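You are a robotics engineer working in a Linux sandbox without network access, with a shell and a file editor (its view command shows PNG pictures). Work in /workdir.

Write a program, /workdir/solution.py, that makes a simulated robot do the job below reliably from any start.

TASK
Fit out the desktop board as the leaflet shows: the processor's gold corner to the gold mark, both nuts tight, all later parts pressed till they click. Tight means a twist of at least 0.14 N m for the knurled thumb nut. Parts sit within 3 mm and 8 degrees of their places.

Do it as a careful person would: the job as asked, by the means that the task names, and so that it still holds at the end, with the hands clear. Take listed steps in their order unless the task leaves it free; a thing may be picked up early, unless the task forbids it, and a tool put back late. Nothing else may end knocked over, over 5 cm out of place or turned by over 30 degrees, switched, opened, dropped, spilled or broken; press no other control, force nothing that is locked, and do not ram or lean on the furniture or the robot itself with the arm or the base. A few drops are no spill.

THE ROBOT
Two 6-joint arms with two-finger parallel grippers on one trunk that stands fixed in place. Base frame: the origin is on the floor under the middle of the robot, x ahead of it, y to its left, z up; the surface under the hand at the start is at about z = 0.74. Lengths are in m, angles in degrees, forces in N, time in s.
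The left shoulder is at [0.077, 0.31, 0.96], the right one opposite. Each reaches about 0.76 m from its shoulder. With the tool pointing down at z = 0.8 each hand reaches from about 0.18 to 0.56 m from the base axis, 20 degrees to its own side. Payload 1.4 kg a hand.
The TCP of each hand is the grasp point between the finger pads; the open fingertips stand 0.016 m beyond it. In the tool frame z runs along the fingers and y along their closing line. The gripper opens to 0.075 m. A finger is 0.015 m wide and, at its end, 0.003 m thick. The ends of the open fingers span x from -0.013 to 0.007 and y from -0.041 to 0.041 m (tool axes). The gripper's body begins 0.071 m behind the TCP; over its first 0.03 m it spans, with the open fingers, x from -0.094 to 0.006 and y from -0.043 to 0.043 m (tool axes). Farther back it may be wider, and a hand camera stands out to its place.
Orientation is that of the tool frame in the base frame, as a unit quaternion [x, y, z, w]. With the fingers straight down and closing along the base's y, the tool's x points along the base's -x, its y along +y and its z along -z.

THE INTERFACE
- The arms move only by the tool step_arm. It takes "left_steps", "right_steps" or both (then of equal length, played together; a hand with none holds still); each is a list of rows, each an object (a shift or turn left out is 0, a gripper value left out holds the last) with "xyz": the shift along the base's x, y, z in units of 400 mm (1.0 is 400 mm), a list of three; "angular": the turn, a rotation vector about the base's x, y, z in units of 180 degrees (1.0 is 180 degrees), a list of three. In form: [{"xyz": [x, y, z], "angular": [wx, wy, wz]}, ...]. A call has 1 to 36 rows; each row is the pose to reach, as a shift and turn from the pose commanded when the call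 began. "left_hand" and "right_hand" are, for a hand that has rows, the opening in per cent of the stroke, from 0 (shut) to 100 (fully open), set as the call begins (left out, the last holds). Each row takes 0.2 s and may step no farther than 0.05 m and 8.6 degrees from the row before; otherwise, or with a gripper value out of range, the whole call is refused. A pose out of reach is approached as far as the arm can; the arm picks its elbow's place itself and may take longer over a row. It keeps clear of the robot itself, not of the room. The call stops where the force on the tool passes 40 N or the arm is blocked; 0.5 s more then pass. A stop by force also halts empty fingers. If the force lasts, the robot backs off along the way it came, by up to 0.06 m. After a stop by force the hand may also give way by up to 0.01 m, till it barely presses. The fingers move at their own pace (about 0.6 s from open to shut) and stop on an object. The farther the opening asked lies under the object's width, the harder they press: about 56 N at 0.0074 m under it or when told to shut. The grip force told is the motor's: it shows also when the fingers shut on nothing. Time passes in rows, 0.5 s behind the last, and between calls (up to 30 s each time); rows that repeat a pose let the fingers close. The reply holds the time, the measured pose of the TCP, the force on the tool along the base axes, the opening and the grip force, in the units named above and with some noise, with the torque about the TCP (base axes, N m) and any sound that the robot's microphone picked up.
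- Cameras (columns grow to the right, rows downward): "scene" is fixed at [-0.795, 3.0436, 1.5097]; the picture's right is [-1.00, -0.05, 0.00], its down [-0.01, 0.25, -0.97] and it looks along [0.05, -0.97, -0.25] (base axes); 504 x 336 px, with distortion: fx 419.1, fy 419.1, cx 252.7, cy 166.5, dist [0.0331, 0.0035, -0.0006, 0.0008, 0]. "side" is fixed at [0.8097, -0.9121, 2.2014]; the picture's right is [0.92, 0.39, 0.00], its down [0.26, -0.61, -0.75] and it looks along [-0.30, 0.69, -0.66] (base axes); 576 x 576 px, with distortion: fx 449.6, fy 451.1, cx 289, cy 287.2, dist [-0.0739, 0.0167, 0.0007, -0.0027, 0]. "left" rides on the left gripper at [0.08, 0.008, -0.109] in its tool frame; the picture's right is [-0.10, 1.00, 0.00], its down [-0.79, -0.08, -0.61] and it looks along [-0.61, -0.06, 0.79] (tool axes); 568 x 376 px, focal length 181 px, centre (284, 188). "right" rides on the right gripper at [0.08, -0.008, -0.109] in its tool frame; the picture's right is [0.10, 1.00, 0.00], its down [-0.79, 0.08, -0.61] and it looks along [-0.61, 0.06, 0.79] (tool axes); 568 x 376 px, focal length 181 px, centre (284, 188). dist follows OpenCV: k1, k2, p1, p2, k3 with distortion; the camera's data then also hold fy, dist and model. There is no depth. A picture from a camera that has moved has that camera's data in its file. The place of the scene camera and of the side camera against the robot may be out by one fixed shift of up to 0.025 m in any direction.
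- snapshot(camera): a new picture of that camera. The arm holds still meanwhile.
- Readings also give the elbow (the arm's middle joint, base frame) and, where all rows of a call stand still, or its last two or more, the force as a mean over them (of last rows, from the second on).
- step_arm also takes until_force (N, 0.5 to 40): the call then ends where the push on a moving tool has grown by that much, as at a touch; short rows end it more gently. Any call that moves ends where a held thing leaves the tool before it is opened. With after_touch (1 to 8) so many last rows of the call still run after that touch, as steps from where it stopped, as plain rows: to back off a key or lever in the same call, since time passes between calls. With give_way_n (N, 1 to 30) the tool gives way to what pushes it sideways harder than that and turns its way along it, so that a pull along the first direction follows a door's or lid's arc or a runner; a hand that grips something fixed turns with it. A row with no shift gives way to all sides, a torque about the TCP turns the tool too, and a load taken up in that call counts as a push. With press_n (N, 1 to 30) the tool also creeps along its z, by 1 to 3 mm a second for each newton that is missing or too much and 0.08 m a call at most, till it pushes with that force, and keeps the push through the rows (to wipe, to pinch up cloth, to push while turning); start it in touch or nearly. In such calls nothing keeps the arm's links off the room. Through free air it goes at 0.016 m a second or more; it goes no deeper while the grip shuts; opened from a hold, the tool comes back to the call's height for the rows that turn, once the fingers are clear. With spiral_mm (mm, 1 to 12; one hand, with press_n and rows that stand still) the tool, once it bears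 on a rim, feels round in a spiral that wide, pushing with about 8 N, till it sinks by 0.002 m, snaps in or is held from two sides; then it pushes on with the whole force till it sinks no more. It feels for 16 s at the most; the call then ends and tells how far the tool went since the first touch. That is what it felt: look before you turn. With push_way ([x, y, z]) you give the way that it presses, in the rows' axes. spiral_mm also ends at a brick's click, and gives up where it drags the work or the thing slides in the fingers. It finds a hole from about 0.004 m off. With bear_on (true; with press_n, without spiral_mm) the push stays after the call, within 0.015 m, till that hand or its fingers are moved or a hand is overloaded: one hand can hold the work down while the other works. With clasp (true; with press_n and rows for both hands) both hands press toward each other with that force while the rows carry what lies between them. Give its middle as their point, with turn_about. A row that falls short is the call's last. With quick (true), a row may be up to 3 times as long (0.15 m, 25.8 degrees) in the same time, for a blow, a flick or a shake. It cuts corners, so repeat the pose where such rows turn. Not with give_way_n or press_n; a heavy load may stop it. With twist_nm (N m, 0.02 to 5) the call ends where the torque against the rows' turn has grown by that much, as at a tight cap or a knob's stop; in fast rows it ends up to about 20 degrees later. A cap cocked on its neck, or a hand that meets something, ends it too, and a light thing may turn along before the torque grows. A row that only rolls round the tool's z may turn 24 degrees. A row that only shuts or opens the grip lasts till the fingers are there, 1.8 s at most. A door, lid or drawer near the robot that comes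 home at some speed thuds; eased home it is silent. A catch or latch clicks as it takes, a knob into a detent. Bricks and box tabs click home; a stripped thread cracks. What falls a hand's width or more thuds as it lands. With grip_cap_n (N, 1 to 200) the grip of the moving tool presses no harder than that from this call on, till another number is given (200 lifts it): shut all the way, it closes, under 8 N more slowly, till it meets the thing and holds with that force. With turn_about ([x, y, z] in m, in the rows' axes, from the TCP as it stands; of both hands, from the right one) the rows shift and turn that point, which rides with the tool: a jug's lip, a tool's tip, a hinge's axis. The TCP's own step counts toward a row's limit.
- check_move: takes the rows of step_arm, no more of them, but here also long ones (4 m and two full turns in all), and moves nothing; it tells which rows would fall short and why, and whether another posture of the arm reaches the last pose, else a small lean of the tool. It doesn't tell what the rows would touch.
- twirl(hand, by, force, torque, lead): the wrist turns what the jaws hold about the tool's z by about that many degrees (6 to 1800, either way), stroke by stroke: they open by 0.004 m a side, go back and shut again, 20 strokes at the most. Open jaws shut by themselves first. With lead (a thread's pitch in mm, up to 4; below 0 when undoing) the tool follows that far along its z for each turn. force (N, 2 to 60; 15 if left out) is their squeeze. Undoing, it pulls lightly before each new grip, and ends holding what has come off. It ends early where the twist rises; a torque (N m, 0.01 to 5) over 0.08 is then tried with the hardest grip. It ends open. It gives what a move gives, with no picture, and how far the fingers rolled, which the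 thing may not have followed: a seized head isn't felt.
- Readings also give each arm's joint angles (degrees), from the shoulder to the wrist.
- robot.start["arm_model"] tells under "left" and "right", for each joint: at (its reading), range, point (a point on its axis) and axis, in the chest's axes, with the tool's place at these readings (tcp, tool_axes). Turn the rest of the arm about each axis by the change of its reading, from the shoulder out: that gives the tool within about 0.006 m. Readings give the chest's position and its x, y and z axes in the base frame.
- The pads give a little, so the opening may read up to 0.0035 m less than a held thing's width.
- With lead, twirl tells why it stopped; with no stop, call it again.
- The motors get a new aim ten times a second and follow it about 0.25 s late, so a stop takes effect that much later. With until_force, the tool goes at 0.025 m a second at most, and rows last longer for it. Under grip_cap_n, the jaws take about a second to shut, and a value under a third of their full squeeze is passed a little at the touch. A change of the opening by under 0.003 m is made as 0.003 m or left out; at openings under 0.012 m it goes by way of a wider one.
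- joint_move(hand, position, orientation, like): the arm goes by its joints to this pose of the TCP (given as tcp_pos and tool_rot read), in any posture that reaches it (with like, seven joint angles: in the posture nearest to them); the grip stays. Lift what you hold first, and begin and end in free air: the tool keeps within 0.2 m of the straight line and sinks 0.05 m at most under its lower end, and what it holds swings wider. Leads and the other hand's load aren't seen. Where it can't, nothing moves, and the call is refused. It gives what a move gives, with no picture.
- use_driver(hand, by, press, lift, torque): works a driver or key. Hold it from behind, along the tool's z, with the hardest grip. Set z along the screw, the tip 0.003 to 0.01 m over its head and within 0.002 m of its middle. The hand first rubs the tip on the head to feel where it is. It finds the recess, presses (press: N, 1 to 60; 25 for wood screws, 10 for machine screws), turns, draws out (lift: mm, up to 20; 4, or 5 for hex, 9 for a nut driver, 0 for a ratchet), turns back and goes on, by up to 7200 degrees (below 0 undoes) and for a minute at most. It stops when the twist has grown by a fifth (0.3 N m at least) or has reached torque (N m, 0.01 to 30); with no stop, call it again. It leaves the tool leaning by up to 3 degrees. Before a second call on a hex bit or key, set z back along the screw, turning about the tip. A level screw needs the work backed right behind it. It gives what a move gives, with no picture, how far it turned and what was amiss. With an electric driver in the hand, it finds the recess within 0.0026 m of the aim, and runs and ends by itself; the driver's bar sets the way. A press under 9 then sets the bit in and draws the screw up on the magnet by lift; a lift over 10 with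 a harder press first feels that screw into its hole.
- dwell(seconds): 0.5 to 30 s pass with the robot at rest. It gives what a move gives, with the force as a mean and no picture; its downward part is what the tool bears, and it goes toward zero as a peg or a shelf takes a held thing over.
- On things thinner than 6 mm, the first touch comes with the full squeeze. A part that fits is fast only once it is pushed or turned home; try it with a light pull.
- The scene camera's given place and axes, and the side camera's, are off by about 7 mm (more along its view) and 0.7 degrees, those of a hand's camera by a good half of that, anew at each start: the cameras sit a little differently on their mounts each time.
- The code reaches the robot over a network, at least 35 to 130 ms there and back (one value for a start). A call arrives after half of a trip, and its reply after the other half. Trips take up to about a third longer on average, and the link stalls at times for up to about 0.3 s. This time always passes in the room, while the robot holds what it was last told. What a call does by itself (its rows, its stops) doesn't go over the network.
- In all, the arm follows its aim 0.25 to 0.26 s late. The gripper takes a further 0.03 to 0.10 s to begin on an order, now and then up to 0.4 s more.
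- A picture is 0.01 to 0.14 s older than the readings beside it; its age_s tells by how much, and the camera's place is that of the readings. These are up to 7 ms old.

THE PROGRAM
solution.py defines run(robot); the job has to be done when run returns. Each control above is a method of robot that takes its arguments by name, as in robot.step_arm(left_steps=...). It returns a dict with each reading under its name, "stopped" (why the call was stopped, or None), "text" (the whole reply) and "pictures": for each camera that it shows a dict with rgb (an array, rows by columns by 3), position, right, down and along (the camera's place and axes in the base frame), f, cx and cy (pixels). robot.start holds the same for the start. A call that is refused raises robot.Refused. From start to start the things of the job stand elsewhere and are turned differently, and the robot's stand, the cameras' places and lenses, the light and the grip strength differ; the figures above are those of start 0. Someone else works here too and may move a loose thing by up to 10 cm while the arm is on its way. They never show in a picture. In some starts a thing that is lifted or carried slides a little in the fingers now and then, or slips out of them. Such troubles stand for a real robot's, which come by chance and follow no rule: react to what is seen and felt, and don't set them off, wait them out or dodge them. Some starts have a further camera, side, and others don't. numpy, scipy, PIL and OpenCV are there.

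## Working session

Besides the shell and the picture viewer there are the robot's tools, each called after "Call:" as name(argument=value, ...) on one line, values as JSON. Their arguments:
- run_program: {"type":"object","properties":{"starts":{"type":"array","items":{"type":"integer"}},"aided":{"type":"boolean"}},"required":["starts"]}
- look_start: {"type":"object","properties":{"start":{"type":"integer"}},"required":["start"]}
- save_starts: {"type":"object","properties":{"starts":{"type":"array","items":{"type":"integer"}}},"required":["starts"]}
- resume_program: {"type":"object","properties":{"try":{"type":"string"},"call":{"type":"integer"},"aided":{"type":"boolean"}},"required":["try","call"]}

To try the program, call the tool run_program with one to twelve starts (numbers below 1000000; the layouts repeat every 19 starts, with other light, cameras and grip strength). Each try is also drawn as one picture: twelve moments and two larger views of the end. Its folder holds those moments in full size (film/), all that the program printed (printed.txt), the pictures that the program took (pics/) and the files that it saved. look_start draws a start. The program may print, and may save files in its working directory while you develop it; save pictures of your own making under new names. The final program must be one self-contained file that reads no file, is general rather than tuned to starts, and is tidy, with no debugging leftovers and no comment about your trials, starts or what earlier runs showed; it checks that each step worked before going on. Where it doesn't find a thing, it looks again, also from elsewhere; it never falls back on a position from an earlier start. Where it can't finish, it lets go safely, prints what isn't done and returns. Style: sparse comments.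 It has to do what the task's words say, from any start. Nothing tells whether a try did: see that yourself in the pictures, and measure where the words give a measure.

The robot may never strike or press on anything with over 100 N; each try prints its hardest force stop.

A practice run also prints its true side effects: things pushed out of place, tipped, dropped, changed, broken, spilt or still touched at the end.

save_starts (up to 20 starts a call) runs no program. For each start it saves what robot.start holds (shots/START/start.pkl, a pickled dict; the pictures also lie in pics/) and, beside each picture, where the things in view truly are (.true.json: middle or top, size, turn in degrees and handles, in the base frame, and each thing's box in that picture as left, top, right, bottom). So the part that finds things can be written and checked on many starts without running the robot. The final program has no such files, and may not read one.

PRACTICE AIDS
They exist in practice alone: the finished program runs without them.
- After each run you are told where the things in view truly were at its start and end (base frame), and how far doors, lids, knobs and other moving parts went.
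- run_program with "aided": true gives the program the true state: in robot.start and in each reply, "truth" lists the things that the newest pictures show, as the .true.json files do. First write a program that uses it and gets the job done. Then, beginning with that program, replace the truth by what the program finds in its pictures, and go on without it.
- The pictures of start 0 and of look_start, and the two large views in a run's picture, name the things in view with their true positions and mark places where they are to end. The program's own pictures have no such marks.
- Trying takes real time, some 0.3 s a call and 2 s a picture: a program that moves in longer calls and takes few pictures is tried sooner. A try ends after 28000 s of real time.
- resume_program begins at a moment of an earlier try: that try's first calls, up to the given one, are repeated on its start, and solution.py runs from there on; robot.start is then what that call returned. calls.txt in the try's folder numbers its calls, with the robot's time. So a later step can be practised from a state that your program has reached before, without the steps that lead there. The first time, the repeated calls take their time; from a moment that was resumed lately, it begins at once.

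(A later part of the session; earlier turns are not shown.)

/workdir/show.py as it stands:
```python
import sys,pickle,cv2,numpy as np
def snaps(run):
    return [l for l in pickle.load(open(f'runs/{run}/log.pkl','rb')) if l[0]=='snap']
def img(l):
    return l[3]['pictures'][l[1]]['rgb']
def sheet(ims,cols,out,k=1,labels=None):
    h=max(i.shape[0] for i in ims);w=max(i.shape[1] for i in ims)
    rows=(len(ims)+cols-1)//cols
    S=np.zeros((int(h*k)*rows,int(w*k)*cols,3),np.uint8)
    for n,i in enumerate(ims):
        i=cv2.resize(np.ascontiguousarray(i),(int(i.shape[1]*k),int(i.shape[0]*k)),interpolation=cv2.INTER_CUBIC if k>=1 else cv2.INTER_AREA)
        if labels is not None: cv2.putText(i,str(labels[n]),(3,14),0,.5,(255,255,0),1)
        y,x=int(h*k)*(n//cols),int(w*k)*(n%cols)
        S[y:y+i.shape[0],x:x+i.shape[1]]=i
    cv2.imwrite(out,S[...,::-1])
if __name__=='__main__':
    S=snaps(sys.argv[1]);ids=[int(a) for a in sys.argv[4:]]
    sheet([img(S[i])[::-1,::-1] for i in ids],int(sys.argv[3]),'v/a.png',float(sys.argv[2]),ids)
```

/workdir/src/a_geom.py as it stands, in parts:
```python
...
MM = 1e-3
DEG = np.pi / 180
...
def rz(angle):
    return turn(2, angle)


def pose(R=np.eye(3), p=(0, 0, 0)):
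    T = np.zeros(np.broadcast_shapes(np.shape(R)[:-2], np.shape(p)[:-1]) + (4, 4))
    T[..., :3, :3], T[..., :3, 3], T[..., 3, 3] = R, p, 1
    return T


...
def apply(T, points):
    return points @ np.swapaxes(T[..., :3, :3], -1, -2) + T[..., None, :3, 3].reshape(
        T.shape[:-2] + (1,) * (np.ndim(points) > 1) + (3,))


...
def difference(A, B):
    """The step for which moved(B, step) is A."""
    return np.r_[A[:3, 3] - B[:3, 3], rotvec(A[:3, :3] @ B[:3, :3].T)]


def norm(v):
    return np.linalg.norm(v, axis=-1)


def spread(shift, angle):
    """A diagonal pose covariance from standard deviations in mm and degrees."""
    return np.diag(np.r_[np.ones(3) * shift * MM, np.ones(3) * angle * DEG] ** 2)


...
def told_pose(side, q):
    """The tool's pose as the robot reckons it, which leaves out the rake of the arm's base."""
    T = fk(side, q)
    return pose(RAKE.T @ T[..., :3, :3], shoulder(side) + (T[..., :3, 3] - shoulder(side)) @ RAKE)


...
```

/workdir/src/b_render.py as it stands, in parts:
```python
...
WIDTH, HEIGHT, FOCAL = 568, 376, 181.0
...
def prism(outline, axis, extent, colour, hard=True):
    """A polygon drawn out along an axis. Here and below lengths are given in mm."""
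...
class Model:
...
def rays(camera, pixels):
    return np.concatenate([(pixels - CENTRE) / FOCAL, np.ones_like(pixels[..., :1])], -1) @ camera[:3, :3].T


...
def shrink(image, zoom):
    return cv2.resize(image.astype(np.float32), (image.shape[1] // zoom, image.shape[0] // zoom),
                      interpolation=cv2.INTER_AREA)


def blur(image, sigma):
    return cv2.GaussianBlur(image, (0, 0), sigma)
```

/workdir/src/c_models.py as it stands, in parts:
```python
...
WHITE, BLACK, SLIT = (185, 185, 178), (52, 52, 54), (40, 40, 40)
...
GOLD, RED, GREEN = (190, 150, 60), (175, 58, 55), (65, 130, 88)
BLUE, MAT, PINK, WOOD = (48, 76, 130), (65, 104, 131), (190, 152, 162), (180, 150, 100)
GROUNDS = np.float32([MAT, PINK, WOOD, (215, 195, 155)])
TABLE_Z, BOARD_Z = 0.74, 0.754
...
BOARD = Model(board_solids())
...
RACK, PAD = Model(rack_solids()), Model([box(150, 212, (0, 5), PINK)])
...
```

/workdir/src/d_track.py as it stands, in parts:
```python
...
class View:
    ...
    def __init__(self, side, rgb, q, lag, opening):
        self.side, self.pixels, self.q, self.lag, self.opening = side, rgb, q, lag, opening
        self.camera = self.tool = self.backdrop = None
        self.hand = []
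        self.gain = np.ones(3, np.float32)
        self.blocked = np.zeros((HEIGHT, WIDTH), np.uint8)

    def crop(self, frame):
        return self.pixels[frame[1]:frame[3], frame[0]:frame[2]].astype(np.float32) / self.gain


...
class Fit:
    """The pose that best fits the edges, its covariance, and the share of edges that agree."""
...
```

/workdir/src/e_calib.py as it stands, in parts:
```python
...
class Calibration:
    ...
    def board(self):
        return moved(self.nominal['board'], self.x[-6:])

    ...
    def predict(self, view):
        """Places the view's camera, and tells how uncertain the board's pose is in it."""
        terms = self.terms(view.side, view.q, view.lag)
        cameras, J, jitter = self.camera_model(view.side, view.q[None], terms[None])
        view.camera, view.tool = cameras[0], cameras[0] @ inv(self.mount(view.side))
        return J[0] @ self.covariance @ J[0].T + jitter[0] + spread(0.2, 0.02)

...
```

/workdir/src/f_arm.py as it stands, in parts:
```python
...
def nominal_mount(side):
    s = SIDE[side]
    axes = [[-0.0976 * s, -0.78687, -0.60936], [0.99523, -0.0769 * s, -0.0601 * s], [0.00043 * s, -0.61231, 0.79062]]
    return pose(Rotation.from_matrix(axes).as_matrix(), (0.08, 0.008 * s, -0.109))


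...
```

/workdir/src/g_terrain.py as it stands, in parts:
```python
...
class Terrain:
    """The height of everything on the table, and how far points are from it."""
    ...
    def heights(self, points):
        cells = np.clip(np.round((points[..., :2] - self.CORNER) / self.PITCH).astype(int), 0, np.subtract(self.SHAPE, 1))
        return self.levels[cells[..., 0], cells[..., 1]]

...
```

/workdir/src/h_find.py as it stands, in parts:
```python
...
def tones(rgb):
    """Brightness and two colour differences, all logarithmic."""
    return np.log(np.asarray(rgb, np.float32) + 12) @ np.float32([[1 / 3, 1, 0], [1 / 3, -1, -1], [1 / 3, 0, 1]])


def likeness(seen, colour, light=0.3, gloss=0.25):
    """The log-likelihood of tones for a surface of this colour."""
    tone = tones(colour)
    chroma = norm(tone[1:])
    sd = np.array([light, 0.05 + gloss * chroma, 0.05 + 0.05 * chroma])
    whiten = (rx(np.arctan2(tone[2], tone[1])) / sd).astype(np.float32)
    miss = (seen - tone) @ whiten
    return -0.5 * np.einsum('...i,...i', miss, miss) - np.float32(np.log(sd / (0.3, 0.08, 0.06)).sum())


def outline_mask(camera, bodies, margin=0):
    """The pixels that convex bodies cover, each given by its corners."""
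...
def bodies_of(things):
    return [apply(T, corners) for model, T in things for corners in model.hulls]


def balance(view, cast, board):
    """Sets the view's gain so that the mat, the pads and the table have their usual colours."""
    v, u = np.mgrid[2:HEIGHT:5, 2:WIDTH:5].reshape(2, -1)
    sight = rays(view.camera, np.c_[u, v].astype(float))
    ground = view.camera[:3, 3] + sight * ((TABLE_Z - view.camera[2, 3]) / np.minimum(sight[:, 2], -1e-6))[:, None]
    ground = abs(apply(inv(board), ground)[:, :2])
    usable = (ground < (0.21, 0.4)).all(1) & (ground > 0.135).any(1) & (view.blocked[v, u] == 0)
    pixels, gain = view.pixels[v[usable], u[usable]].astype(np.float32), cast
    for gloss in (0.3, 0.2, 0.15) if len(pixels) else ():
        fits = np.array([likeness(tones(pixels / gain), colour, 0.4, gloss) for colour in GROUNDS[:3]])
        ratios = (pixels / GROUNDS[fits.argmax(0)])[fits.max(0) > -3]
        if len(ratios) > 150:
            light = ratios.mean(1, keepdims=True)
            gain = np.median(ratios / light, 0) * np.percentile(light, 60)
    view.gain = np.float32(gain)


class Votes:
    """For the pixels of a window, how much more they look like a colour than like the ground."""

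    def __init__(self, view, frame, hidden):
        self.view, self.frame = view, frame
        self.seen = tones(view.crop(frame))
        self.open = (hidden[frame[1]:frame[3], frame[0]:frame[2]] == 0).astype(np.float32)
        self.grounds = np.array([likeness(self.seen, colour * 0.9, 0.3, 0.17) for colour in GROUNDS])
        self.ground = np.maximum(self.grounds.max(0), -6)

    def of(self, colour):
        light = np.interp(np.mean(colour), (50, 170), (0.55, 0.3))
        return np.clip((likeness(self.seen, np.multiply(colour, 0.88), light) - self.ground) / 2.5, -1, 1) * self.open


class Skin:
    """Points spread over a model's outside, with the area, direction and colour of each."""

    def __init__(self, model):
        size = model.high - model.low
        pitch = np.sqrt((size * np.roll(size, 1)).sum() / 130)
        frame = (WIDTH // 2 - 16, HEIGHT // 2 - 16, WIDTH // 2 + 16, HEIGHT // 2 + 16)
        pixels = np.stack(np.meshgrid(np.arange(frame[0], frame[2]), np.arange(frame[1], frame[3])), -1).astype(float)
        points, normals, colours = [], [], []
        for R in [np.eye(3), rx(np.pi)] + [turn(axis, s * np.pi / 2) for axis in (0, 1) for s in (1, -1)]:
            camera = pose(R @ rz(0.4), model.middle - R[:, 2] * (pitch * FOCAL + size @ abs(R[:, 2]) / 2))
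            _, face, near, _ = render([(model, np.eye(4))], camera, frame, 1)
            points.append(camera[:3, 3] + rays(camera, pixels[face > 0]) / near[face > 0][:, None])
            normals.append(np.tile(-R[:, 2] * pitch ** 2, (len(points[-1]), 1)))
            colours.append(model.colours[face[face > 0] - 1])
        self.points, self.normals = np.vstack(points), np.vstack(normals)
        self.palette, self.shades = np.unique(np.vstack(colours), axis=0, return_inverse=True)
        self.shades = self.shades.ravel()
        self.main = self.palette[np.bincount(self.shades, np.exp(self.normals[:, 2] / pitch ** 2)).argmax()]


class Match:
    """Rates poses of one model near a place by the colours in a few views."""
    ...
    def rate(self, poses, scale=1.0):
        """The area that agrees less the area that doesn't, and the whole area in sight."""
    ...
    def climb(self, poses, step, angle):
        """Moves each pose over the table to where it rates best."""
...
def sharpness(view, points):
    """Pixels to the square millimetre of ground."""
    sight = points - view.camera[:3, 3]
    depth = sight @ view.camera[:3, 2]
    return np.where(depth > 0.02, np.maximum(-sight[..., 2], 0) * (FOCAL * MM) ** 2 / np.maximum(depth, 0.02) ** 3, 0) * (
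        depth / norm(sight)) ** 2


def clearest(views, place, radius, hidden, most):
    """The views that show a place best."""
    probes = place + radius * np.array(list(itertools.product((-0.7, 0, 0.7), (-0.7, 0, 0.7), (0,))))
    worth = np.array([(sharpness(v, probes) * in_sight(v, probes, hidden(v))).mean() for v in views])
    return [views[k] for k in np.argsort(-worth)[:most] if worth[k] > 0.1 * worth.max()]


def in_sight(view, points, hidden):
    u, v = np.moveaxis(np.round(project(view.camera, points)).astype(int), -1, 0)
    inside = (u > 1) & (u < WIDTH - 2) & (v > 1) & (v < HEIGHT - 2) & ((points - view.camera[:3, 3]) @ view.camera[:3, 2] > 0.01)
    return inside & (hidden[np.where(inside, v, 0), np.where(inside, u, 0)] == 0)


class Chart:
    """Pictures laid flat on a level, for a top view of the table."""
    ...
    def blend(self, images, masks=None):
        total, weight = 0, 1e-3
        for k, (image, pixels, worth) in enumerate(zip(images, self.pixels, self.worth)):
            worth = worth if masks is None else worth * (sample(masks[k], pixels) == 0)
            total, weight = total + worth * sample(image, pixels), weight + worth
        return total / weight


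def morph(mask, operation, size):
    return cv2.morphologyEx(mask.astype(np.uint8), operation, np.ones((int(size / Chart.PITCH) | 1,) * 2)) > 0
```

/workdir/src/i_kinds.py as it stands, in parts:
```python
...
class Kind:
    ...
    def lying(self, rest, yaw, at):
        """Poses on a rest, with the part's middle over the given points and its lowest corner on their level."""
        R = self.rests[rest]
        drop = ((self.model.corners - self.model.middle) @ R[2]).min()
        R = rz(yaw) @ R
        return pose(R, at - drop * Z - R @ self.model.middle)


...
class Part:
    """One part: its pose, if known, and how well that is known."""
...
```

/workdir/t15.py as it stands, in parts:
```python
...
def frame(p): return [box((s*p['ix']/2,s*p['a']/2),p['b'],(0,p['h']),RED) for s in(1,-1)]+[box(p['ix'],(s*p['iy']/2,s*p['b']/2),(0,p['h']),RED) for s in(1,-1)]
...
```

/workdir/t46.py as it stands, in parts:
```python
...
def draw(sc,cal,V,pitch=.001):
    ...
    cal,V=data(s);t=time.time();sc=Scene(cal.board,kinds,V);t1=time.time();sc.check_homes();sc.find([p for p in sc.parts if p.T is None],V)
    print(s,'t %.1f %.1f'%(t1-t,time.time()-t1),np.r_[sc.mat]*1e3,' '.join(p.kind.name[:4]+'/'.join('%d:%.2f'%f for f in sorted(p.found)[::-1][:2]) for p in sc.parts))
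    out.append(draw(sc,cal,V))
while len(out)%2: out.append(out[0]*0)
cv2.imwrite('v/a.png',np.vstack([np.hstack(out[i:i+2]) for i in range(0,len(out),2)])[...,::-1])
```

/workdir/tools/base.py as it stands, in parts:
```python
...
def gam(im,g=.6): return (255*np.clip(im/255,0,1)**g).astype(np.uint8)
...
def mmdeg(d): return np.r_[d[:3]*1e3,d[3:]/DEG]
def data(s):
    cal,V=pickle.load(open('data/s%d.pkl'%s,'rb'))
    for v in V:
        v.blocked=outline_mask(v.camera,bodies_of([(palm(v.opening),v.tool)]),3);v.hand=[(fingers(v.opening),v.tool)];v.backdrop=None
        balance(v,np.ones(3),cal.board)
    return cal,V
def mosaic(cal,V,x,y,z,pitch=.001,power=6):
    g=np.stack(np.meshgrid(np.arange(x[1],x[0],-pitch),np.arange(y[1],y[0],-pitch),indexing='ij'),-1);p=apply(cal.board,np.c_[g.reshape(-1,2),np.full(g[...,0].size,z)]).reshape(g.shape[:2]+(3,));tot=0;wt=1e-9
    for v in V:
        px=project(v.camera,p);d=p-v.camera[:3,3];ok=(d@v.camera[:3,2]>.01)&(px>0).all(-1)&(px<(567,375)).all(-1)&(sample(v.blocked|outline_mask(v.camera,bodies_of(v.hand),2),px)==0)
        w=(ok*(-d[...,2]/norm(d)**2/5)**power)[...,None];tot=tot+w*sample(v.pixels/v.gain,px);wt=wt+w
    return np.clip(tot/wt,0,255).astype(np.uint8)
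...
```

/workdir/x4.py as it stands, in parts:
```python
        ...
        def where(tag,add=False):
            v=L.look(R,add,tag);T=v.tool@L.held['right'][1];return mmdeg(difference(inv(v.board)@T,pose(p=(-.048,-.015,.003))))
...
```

View /workdir/v/a.png

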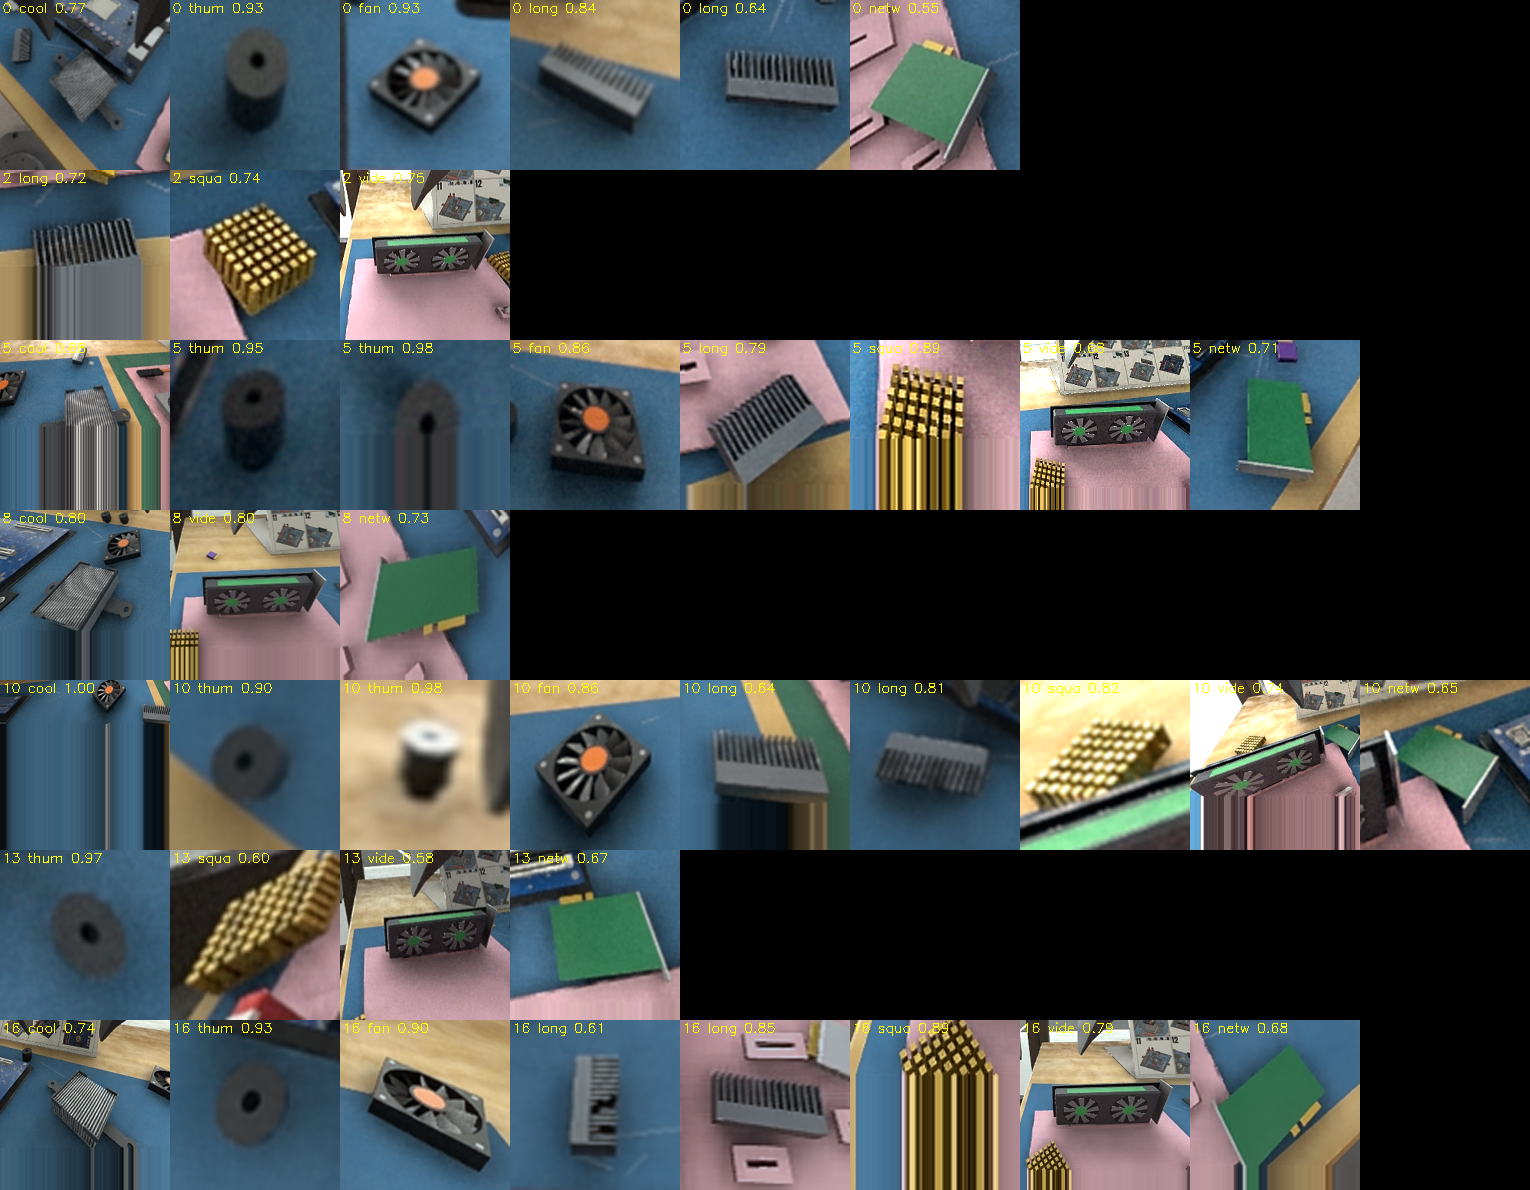

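```bash
cd /workdir; python - <<'E'
import re
s=open('src/h_find.py').read()
a=s.index('class Votes:');b=s.index('class Skin:')
s=s[:a]+'''def strangeness(view, zones):
    """How unlike the ground each pixel is, from 0 to 1. zones: where the mat, a pad and the bare table may show."""
    image = blur(view.crop((0, 0, WIDTH, HEIGHT)), 0.5)
    seen, light = tones(image), image.mean(2)
    strange = np.ones((HEIGHT, WIDTH), np.float32)
    for zone, colour, tolerance in zip(zones, GROUNDS, (0.12, 0.1, 0.14)):
        near = np.float32(zone & (likeness(seen, colour, 0.3, 0.3) > -3.5))[..., None]
        sums = blur(shrink(np.dstack([image * near, near]), 8), 2.5) + 0.01 * np.append(colour, np.float32(1))
        ground = cv2.resize(sums[..., :3] / sums[..., 3:], (WIDTH, HEIGHT))
        ratio = light / ground.mean(2)
        hue = norm(image - ground * ratio[..., None]) / (light + 15) / tolerance - 0.5
        unlike = np.maximum(hue, np.maximum((0.62 - ratio) / 0.24, (ratio - 1.3) / 0.4))
        np.minimum(strange, np.maximum(unlike, 0), out=strange, where=zone)
    return strange


class Votes:
    """For the pixels of a window, how well they go with a colour: 1 if so, -1 if they show the ground."""

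    def __init__(self, view, frame, hidden):
        part = np.s_[frame[1]:frame[3], frame[0]:frame[2]]
        self.seen, self.strange = tones(blur(view.crop(frame), 0.6)), view.strange[part]
        self.open = np.float32(hidden[part] == 0)

    def of(self, colour):
        light = np.interp(np.mean(colour), (50, 170), (0.55, 0.35))
        alike = np.clip(1.3 + likeness(self.seen, np.multiply(colour, 0.85), light, 0.3, 0.1) / 4, -0.6, 1)
        return (self.strange * (alike + 1) - 1) * self.open


'''+s[b:]
s=s.replace('''def likeness(seen, colour, light=0.3, gloss=0.25):''','''def likeness(seen, colour, light=0.3, gloss=0.25, noise=0.05):''')
s=s.replace('''np.array([light, 0.05 + gloss * chroma, 0.05 + 0.05 * chroma])''','''np.array([light, noise + gloss * chroma, noise + 0.05 * chroma])''')
s=s.replace('''miss, miss) - np.float32(np.log(sd / (0.3, 0.08, 0.06)).sum())''','''miss, miss)''')
s=s.replace("for colour in GROUNDS[:3]])","for colour in GROUNDS])")
a=s.index('def clearest(');b=s.index('def in_sight(')
s=s[:a]+'''def clearest(views, place, radius, hidden, most):
    """The views that show a place best, and wholly."""
    probes = place + radius * np.array(list(itertools.product((-0.8, 0, 0.8), (-0.8, 0, 0.8), (0, 0.4))))
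    worth = np.array([sharpness(v, place) * in_sight(v, probes, hidden(v)).mean() ** 4 for v in views])
    return [views[k] for k in np.argsort(-worth)[:most] if worth[k] > 0.1 * worth.max()]


'''+s[b:]
s=s.replace("* (\n        depth / norm(sight)) ** 2","* (\n        depth / norm(sight)) ** 3")
open('src/h_find.py','w').write(s)
s=open('src/c_models.py').read()
s=s.replace("GROUNDS = np.float32([MAT, PINK, WOOD, (215, 195, 155)])","GROUNDS = np.float32([MAT, PINK, WOOD])").replace("(190, 152, 162), (180, 150, 100)","(190, 152, 162), (190, 162, 115)")
open('src/c_models.py','w').write(s)
s=open('src/d_track.py').read()
s=s.replace("self.camera = self.tool = self.backdrop = None","self.camera = self.tool = self.backdrop = self.strange = None")
open('src/d_track.py','w').write(s)
E
cat > src/j_scene.py <<'E'


# ---------------------------------------------------------------- what lies where

class Scene:
    def __init__(self, board, kinds, views):
        self.board, self.views = board, list(views)
        self.parts = [Part(kind) for kind in kinds for _ in kind.seats]
        self.pads, self.walls = [], []
        self.find_ground()

    def things(self, but=()):
        return [(p.model, p.T) for p in self.parts if p.T is not None and p.state != 'held' and p not in but]

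    def terrain(self, but=()):
        return Terrain([(BOARD, self.board)] + self.pads + self.walls + self.things(but))

    def covered(self, view):
        return view.blocked | outline_mask(view.camera, bodies_of([(BOARD, self.board)] + view.hand + self.walls), 1)

    def backdrop(self, view):
        """The pixels that show the hand, the board or what is beyond the table."""
        if view.backdrop is None:
            sight = rays(view.camera, np.stack(np.indices((HEIGHT, WIDTH), np.float32)[::-1], -1))
            ground = view.camera[:3, 3] + sight * ((TABLE_Z - view.camera[2, 3]) / np.minimum(sight[..., 2:], -1e-6))
            ground = (ground - self.board[:3, 3]) @ self.board[:3, :2]
            within = lambda low, high: ((ground > low) & (ground < high)).all(-1)
            pads = outline_mask(view.camera, bodies_of(self.pads))
            rim = np.ones((5, 5))
            zones = (within(self.mat[0] - 0.008, self.mat[1] + 0.008) & (cv2.erode(pads, rim) == 0), cv2.dilate(pads, rim) > 0,
                     ~within(self.mat[0] + 0.008, self.mat[1] - 0.008) & (cv2.erode(pads, rim) == 0))
            view.strange = strangeness(view, zones)
            view.backdrop = self.covered(view) | ~within(*self.table)
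        return view.backdrop

    def hider(self, but=()):
        bodies, masks = bodies_of(self.things(but)), {}

        def hidden(view):
            if view not in masks:
                masks[view] = self.backdrop(view) | outline_mask(view.camera, bodies, 1)
            return masks[view]
        return hidden

    def find_ground(self):
        """Finds the mat, the two pads on it and the leaflet behind it."""
        chart = Chart(self.views, TABLE_Z + 0.003, self.covered)
        seen = [tones(v.crop((0, 0, WIDTH, HEIGHT))) for v in self.views]
        mat, pink = [chart.blend([np.float32(likeness(s, colour * 0.9, 0.35, 0.2) > -4) for s in seen]) for colour in GROUNDS[:2]]
        wood = chart.blend([np.float32(s[..., 1] - s[..., 2] > 0.22) * (s[..., 2] < -0.1) for s in seen])
        local = (chart.points - self.board[:3, 3]) @ self.board[:3, :2]
        on_mat = morph(mat > 0.6, cv2.MORPH_OPEN, 0.008) & (abs(local) < (0.3, 0.5)).all(-1)
        low, high = self.mat = np.percentile(local[on_mat], (0.3, 99.7), axis=0)
        inside = ((local > low - 0.012) & (local < high + 0.012)).all(-1)
        for model, s in ((RACK, 1), (PAD, -1)):
            self.pads.append(self.find_pad(model, chart, np.where(inside & (local[..., 1] * s > 0), pink, 0) - mat - wood))
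        behind = (local[..., 0] > high[0] - 0.03) & (abs(local[..., 1]) < 0.3) & (chart.seen > 0)
        leaflet = chart.points[morph((wood + mat < 0.4) & behind, cv2.MORPH_OPEN, 0.09)][:, :2]
        if len(leaflet):
            outline = cv2.approxPolyDP(cv2.convexHull(leaflet / MM), 3, True)[:, 0]
            self.walls.append((Model([prism(outline, 2, (0, 300), WHITE)]), pose(p=TABLE_Z * Z)))
        self.table = low - (0.018, 0.016), high + (0.14, 0.006)
        self.on_table = ((local > self.table[0]) & (local < self.table[1])).all(-1)
        self.floor = Terrain([(BOARD, self.board)] + self.pads)

    def find_pad(self, model, chart, votes):
        found = []
        for yaw in np.arctan2(self.board[1, 0], self.board[0, 0]) + np.arange(-16, 16.1, 1) * DEG:
            kernel = np.zeros((141, 141), np.float32)
            corners = (model.corners[:4] @ rz(yaw).T)[:, 1::-1] / chart.PITCH + 70
            cv2.fillConvexPoly(kernel, np.round(corners * 16).astype(np.int32), 1, shift=4)
            _, best, _, at = cv2.minMaxLoc(cv2.filter2D(np.float32(votes - 0.2), -1, kernel) + 0.2 * kernel.sum())
            found.append((best, pose(rz(yaw), np.r_[chart.points[at[::-1]][:2], TABLE_Z])))
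        T = max(found, key=lambda f: f[0])[1]
        views = clearest(self.views, T[:3, 3], 0.1, self.covered, 3)
        covariance = spread(np.array([4, 4, 0.5]), np.array([0.05, 0.05, 1.5]))
        return model, Fit(model, T, covariance, views, lambda v: v.hand, rounds=(2, 1, 1)).T

    def level(self, places):
        return self.floor.heights(places)[..., 0]

    def search(self, kind, views, place, reach, hidden, rests=None):
        """The likeliest pose of a part within reach of a place, with its score and the share of it that agrees."""
        views = clearest(views, place, kind.radius, hidden, 3)
        match = Match(kind.skin, views, place, 1.5 * kind.radius + reach, hidden)
        step = max(0.004, kind.radius / 5)
        offsets = np.arange(-int(reach / step), int(reach / step) + 1) * step
        at = place + np.array(list(itertools.product(offsets, offsets, [0])))
        at[:, 2] = np.minimum(self.level(at), TABLE_Z + 0.005)
        starts, odds = [], []
        for rest in rests or kind.rests:
            turns = kind.turns if rest in ('up', 'down') else 1
            yaws = np.arange(0, 2 * np.pi / turns - 0.01, np.pi / 8) if turns else np.zeros(1)
            poses = kind.lying(rest, yaws[:, None], at)
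            score = match.rate(poses.reshape(-1, 4, 4))[0].reshape(len(yaws), -1)
            best = np.argsort(-score.max(1))[:6]
            starts.append(poses[best, score.argmax(1)[best]])
            odds += [1 if rest in kind.usual else 0.8] * len(best)
        poses, score = match.climb(np.vstack(starts), step / 2, np.pi / 16)
        T = poses[(score * odds).argmax()]
        (score,), (area,) = match.rate(T[None])
        (wider,), (wide_area,) = match.rate(T[None], 1.35)
        score -= max(0, wider - score + 0.2 * (wide_area - area))
        return T, score, score / (area + 0.05 * kind.radius ** 2)

    def check_homes(self):
        """Takes the parts that come on the pads to be there, unless the pictures show the bare ground."""
        for name, (pad, *homes) in HOMES.items():
            for part, home in zip([p for p in self.parts if p.kind.name == name], homes):
                T = self.pads[pad][1] @ pose(p=np.array(home) * MM)
                place, hidden = apply(T, part.model.middle), self.hider()
                match = Match(part.kind.skin, clearest(self.views, place, part.kind.radius, hidden, 3), place,
                              1.5 * part.kind.radius + 0.01, hidden)
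                (T,), (score,) = match.climb(T[None], 0.0015, 1 * DEG)
                part.found = score, score / (match.rate(T[None])[1][0] + 1e-9)
                if part.found[1] > -0.4:
                    part.T = T

    def blobs(self, views, hidden):
        """The places on the table that show something unknown, each with its size, and how well each place is seen."""
        chart = Chart(views, TABLE_Z + 0.01, hidden)
        strange = chart.blend([v.strange for v in views]) * self.on_table
        depth = cv2.distanceTransform(np.uint8(blur(strange, 1) > 0.45), cv2.DIST_L2, 3) * chart.PITCH
        depth, found = blur(depth, 0.8), []
        while len(found) < 30 and depth.max() > 0.0022:
            _, size, _, at = cv2.minMaxLoc(depth)
            found.append((chart.points[at[::-1]].astype(float), size))
            cv2.circle(depth, at, int((0.009 + 1.5 * size) / chart.PITCH), 0, -1)
        self.debug = strange
        return found

    def find(self, parts, views):
        """Looks for parts all over the table. What explains the most is taken first."""
        for part in parts:
            part.T = None
        hidden, found = self.hider(), []
        for place, size in self.blobs(views, hidden):
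            for kind in {p.kind: 0 for p in parts}:
                sizes = np.sort(kind.model.high - kind.model.low)
                if size > 0.12 * sizes[1]:
                    found.append((kind, *self.search(kind, views, place, 0.005 + 0.25 * kind.radius, hidden), None))
        while found:
            best = max(found, key=lambda f: f[2] * max(f[3], 0))
            found = [f for f in found if f is not best]
            kind, T, score, share, judged = best
            waiting = [p for p in parts if p.kind is kind and p.T is None]
            if share < 0.15 or not waiting:
                continue
            if judged is hidden:
                waiting[0].T, waiting[0].found = T, (score, share)
                hidden = self.hider()
            else:
                place = apply(T, kind.model.middle)
                if all(norm(place - p.middle) > 0.4 * (kind.radius + p.kind.radius) or p.state == 'held'
                       for p in self.parts if p.T is not None):
                    found.append((kind, *self.search(kind, views, place, 0.004, hidden), hidden))
E
python - <<'E'
s=open('/workdir/t46.py').read()
s=s.replace("""' '.join(p.kind.name[:4]+'/'.join('%d:%.2f'%f for f in sorted(p.found)[::-1][:2]) for p in sc.parts))""","""' '.join(p.kind.name[:4]+('%.2f'%p.found[1] if p.T is not None else '--------') for p in sc.parts))""").replace("np.r_[sc.mat]*1e3,","")
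s=s.replace("out.append(draw(sc,cal,V))","out.append(draw(sc,cal,V))\n    if len(sys.argv)<4: out.append(cv2.resize(np.dstack([np.uint8(sc.debug[60:260,70:400][::-1,::-1]*255)]*3),out[0].shape[1::-1]))")
open('/workdir/t46.py','w').write(s)
E
python t46.py 0 5
```

```text
0 t 1.7 8.9 proc0.04 sock0.99 cool0.24 thum0.36 thum0.28 fan0.67 squa0.49 long0.73 long0.66 cloc-0.37 stic0.35 driv0.77 memo0.82 memo0.54 secu0.71 buzz0.76 star0.65 wire0.87 netw0.79 vide0.17
5 t 1.5 9.4 proc0.06 sock0.98 cool0.28 thum0.76 thum0.47 fan0.66 squa0.82 long0.71 long0.40 cloc0.40 stic0.24 driv0.75 memo0.81 memo0.59 secu0.76 buzz0.66 star0.87 wire0.49 netw0.74 vide0.42
```

View /workdir/v/a.png

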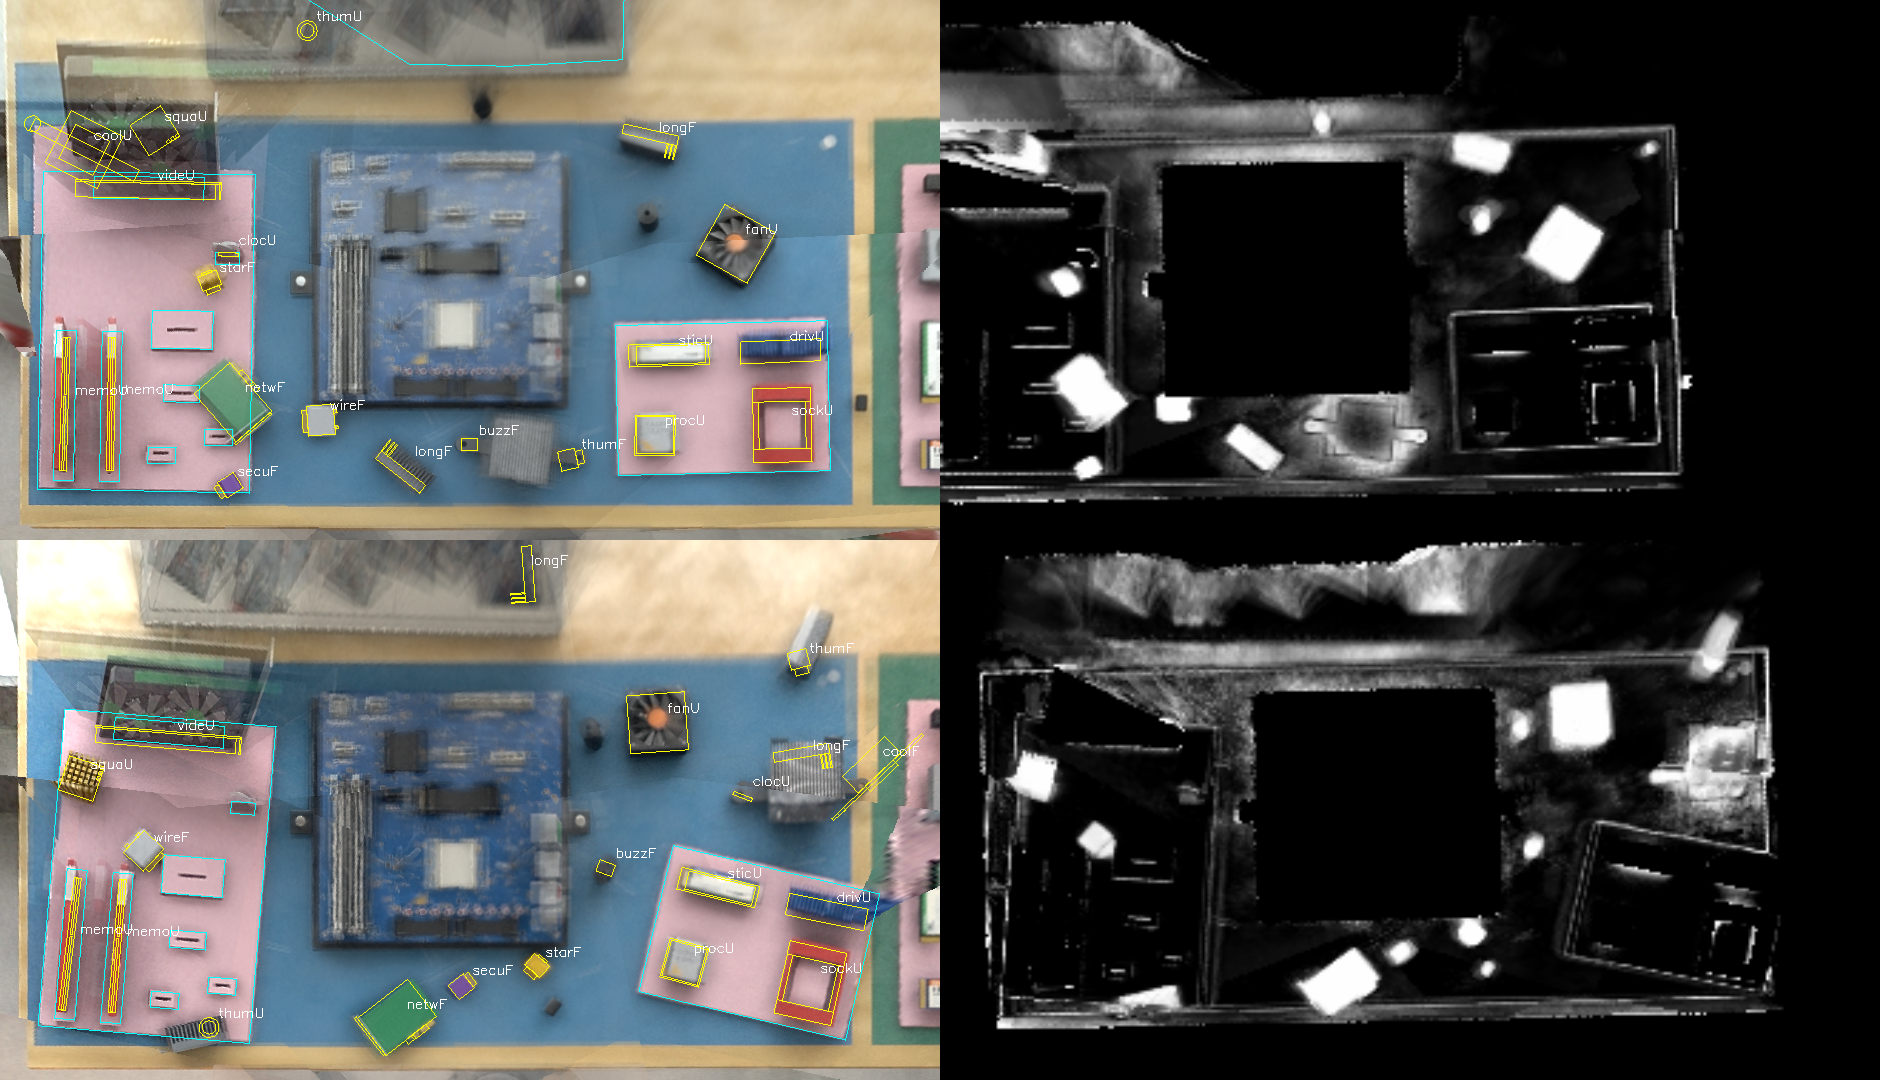

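```bash
cd /workdir; cat > t49.py <<'E'
exec(open('tools/base.py').read())
for s in range(19):
    cal,V=data(s);o=[]
    for i,v in enumerate(V):
        c=v.camera.copy();cal.predict(v);d=mmdeg(difference(c,v.camera))
        if norm(d[:3])>3 or norm(d[3:])>.8: o.append((i,round(norm(d[:3]),1),round(norm(d[3:]),1)))
    print(s,len(V),o)
cal,V=data(2)
cv2.imwrite('v/a.png',np.vstack([np.hstack([cv2.resize(gam(mosaic(cal,[v],(-.26,.28),(-.5,.44),-.01,.002),.8),(376,216)) for v in V[i:i+3]]) for i in range(0,18,3)])[...,::-1])
E
python t49.py
```

```text
0 18 []
1 18 [(7, np.float64(3.2), np.float64(0.4))]
2 18 []
3 18 []
4 18 []
5 18 []
6 18 []
7 18 []
8 18 []
9 18 []
10 18 []
11 18 [(2, np.float64(4.1), np.float64(0.7))]
12 18 []
13 18 []
14 18 [(7, np.float64(3.3), np.float64(0.5))]
15 18 []
16 18 [(7, np.float64(3.1), np.float64(0.3))]
17 18 []
18 18 []
```

View /workdir/v/a.png

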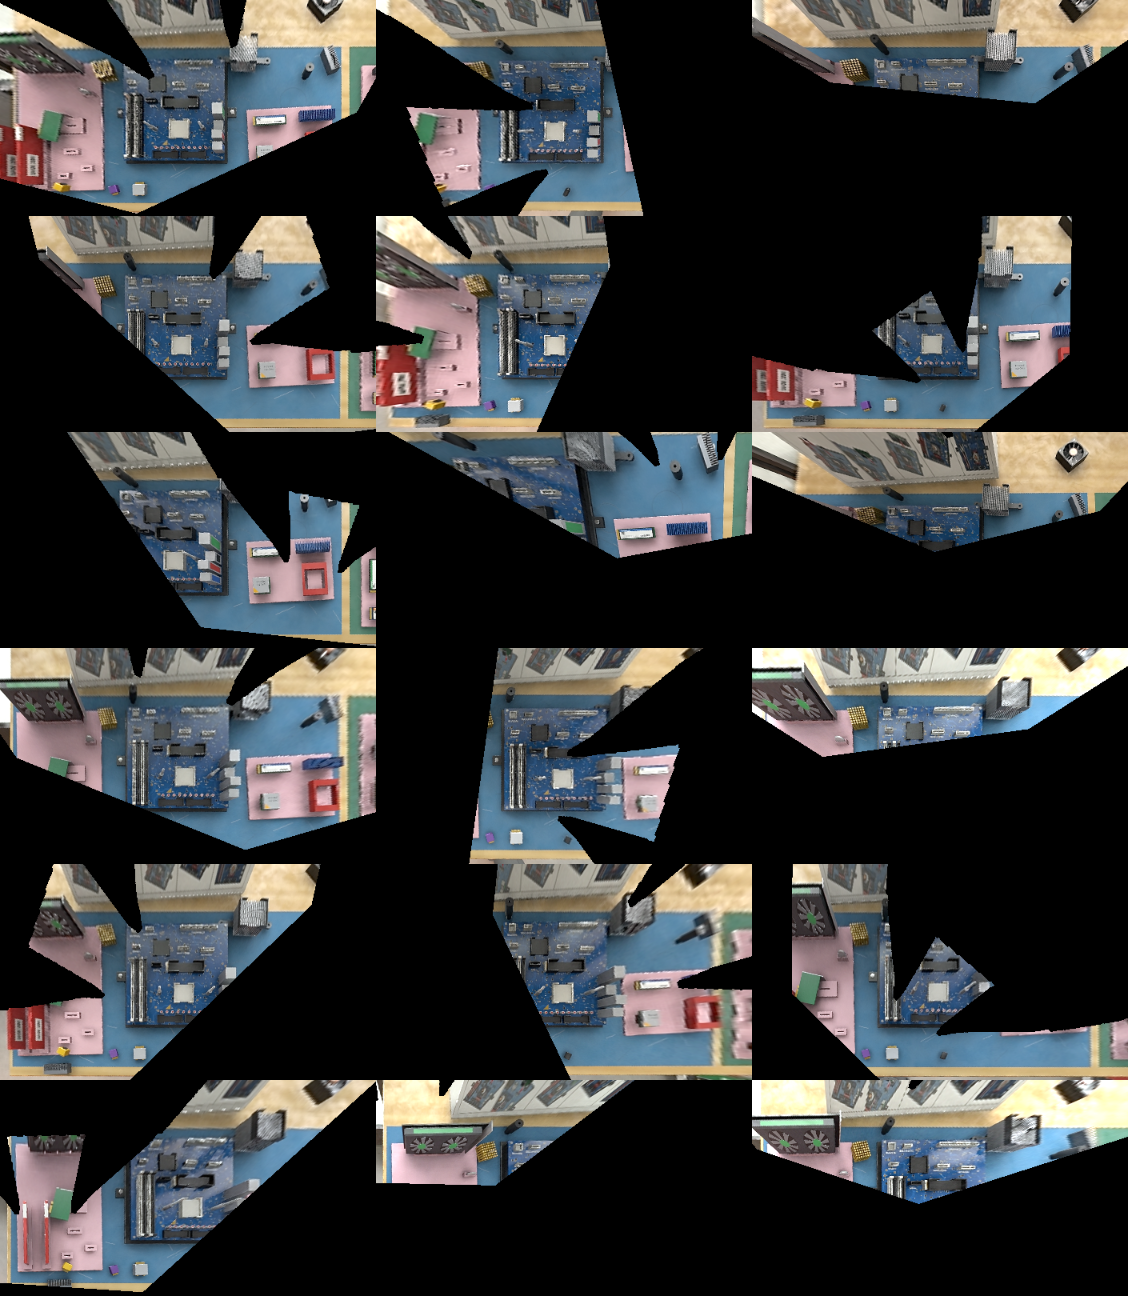

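```bash
cd /workdir; ls -d runs/*start2 ; cat > t49.py <<'E'
exec(open('tools/base.py').read())
import glob
V,LOG=pickle.load(open(glob.glob('runs/01*_start2/log.pkl')[0],'rb'))
n=V[7]['n']
for k,name,kw,r in LOG[n-4:n+1]:
    print(k,name,{a:b for a,b in r.items() if a.startswith('right') or a in('stopped','t')},'\n   ',[l for l in r['text'].split('\n') if not re.match(r'(t:|chest|left|right)',l)])
print(V[7]['q']/DEG)
cal,W=data(2);print(W[7].q/DEG)
E
python t49.py; cat runs/01*_start2/printed.txt | head -30
```

```text
runs/014_start2
14 step_arm {'stopped': None, 't': 25.1, 'right_tcp_pos': [0.4087, -0.3668, 0.8637], 'right_tool_rot': [0.131, 0.991, -0.015, 0.001], 'right_ft_force': [6.8, -0.7, -0.1], 'right_ft_torque': [-0.04, 0.07, 0.03], 'right_grip_width': 0.0749, 'right_finger_force': 0.1, 'right_joint angles': [-10.6, 31.8, 0.0, 90.6, 57.5, 91.7, 4.5], 'right_elbow': [0.2161, -0.329, 1.184], "right joints allow a turn about the tool's z of": [110.0, -130.0]} 
    []
15 snapshot {'stopped': None} 
    ['taken']
16 step_arm {'stopped': None, 't': 27.7, 'right_tcp_pos': [0.6049, -0.3872, 0.8758], 'right_tool_rot': [-0.013, 0.984, -0.008, 0.176], 'right_ft_force': [-11.2, 0.8, -1.2], 'right_ft_torque': [-0.07, -0.07, -0.09], 'right_grip_width': 0.0749, 'right_finger_force': 0.1, 'right_joint angles': [-9.0, 66.7, 0.0, 25.1, 68.0, 87.6, -10.2], 'right_elbow': [0.319, -0.3411, 1.0639], "right joints allow a turn about the tool's z of": [130.0, -110.0]} 
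    []
17 snapshot {'stopped': None} 
    ['taken']
18 step_arm {'stopped': None, 't': 29.8, 'right_tcp_pos': [0.6029, -0.2122, 0.8857], 'right_tool_rot': [-0.035, 0.955, 0.02, 0.293], 'right_ft_force': [11.3, 1.1, 0.7], 'right_ft_torque': [0.01, 0.08, 0.08], 'right_grip_width': 0.0749, 'right_finger_force': 0.1, 'right_joint angles': [9.4, 43.8, 0.0, 69.4, 32.7, 91.9, 4.6], 'right_elbow': [0.26, -0.2669, 1.1511], "right joints allow a turn about the tool's z of": [110.0, -120.0]} 
    []
[ -9.01  66.73 -64.91  67.96   2.4  -10.2 ]
[ -9.01  66.73 -64.91  67.96   2.4  -10.2 ]
17 area d [ 2.51 -2.48 -1.62 -0.34 -0.86  0.19] share 0.23 n 99
19 area d [ 0.52  1.08 -2.11 -0.01  0.46 -0.09] share 0.26 n 110
board [496.99 -34.53 753.03] [-0.03  0.66 -1.33]
saved state 39
```

```bash
cd /workdir; ls runs/014_start2/pics | tr '\n' ' ' | cut -c1-600; cat > t49.py <<'E'
exec(open('tools/base.py').read())
import glob,json
for s in range(19):
    d=glob.glob('runs/01[345]_start%d'%s)[-1];V,LOG=pickle.load(open(d+'/log.pkl','rb'));PL=pickle.load(open(d+'/plays.pkl','rb'))
    J=[f for f in sorted(glob.glob(d+'/pics/*.json')) if 'true' not in f and not os.path.basename(f).startswith('000')];o=[]
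    for i,(v,f) in enumerate(zip(V,J)):
        j=json.load(open(f));c=told_pose(v['side'],v['q'])@nominal_mount(v['side']);o.append(np.array(j['position'])-c[:3,3])
    o=np.array(o)*1e3;print(s,(norm(o[:9]-np.median(o[:9],0))).round().astype(int),(norm(o[9:]-np.median(o[9:],0))).round().astype(int))
    if s==2:
        print(j)
        for p in PL[7:10]: print((p[3][-1]/DEG),p[4]/DEG,len(p[3]))
E
python t49.py
```

```text
000_left.json 000_left.png 000_right.json 000_right.png 000_scene.json 000_scene.png 000_side.json 000_side.png 003_right.json 003_right.png 006_right.json 006_right.png 008_right.json 008_right.png 011_right.json 011_right.png 013_right.json 013_right.png 016_right.json 016_right.png 018_right.json 018_right.png 021_right.json 021_right.png 023_right.json 023_right.png 027_left.json 027_left.png 030_left.json 030_left.png 032_left.json 032_left.png 035_left.json 035_left.png 037_left.json 037_left.png 040_left.json 040_left.png 042_left.json 042_left.png 045_left.json 045_left.png 047_left.js
0 [1 1 1 0 1 1 1 0 0] [0 0 0 0 1 0 0 0 0]
1 [0 1 0 0 1 1 0 0 0] [0 0 1 0 0 1 0 0 0]
2 [1 0 0 0 1 0 0 0 1] [0 1 0 0 1 1 0 0 0]
{'position': [0.4857, 0.2007, 0.9245], 'right': [0.2981, 0.9536, 0.0432], 'down': [0.3336, -0.1465, 0.9313], 'along': [0.8943, -0.2631, -0.3618], 'f': 181.0, 'cx': 284.0, 'cy': 188.0, 'age_s': 0.047}
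[-10.51  30.26   1.39  56.76  -1.32   5.  ] [-10.6   31.76   0.56  57.49  -1.7    4.5 ] 9
[ -8.74  67.74 -64.9   68.7    3.21 -10.95] [ -9.01  66.73 -64.91  67.96   2.4  -10.2 ] 9
[  9.42  42.08 -19.72  30.67  -2.85   5.4 ] [  9.39  43.79 -20.6   32.71  -1.9    4.6 ] 7
3 [1 1 1 1 0 0 0 3 0] [0 0 1 0 0 1 0 0 0]
4 [1 0 1 0 0 0 1 0 0] [0 0 1 0 1 1 0 0 0]
5 [1 0 1 1 1 1 0 2 1] [1 1 1 1 1 1 1 1 1]
6 [1 1 1 1 1 1 0 0 0] [0 1 1 0 1 1 0 0 0]
7 [0 1 1 1 0 1 0 0 0] [0 0 0 0 0 1 1 2 2]
8 [1 0 1 1 1 1 0 1 1] [0 1 0 1 1 1 0 0 1]
9 [1 1 1 1 0 1 0 1 1] [0 0 1 0 0 1 0 0 0]
10 [0 0 0 0 0 0 0 0 0] [0 0 0 0 0 0 0 0 0]
11 [1 1 1 1 0 0 0 0 0] [0 0 1 0 0 0 0 0 0]
12 [1 0 0 0 1 0 0 0 0] [0 0 1 0 0 1 0 0 0]
13 [0 1 0 0 0 0 0 2 0] [0 0 0 1 1 0 0 0 0]
14 [1 1 1 1 1 1 0 3 1] [1 0 1 1 1 1 0 0 0]
15 [0 1 1 1 1 1 0 1 0] [0 0 1 0 0 0 0 2 0]
16 [1 1 0 0 1 1 0 0 0] [0 0 1 0 0 1 1 1 0]
17 [0 0 1 0 0 1 1 1 0] [0 0 1 0 1 0 0 1 1]
18 [0 0 0 0 0 1 0 0 0] [0 1 0 0 1 1 0 0 0]
```

```bash
cd /workdir; cat > t49.py <<'E'
exec(open('tools/base.py').read())
o=[]
for s,i in((2,7),(2,8),(14,7),(0,16)):
    cal,V=data(s);v=V[i];o.append(outline(v.pixels,[(BOARD,cal.board)],v.camera,(0,0,WIDTH,HEIGHT),1,.8))
cv2.imwrite('v/a.png',np.vstack([np.hstack(o[:2]),np.hstack(o[2:])])[...,::-1])
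E
python t49.py
```

```text
(no output)
```

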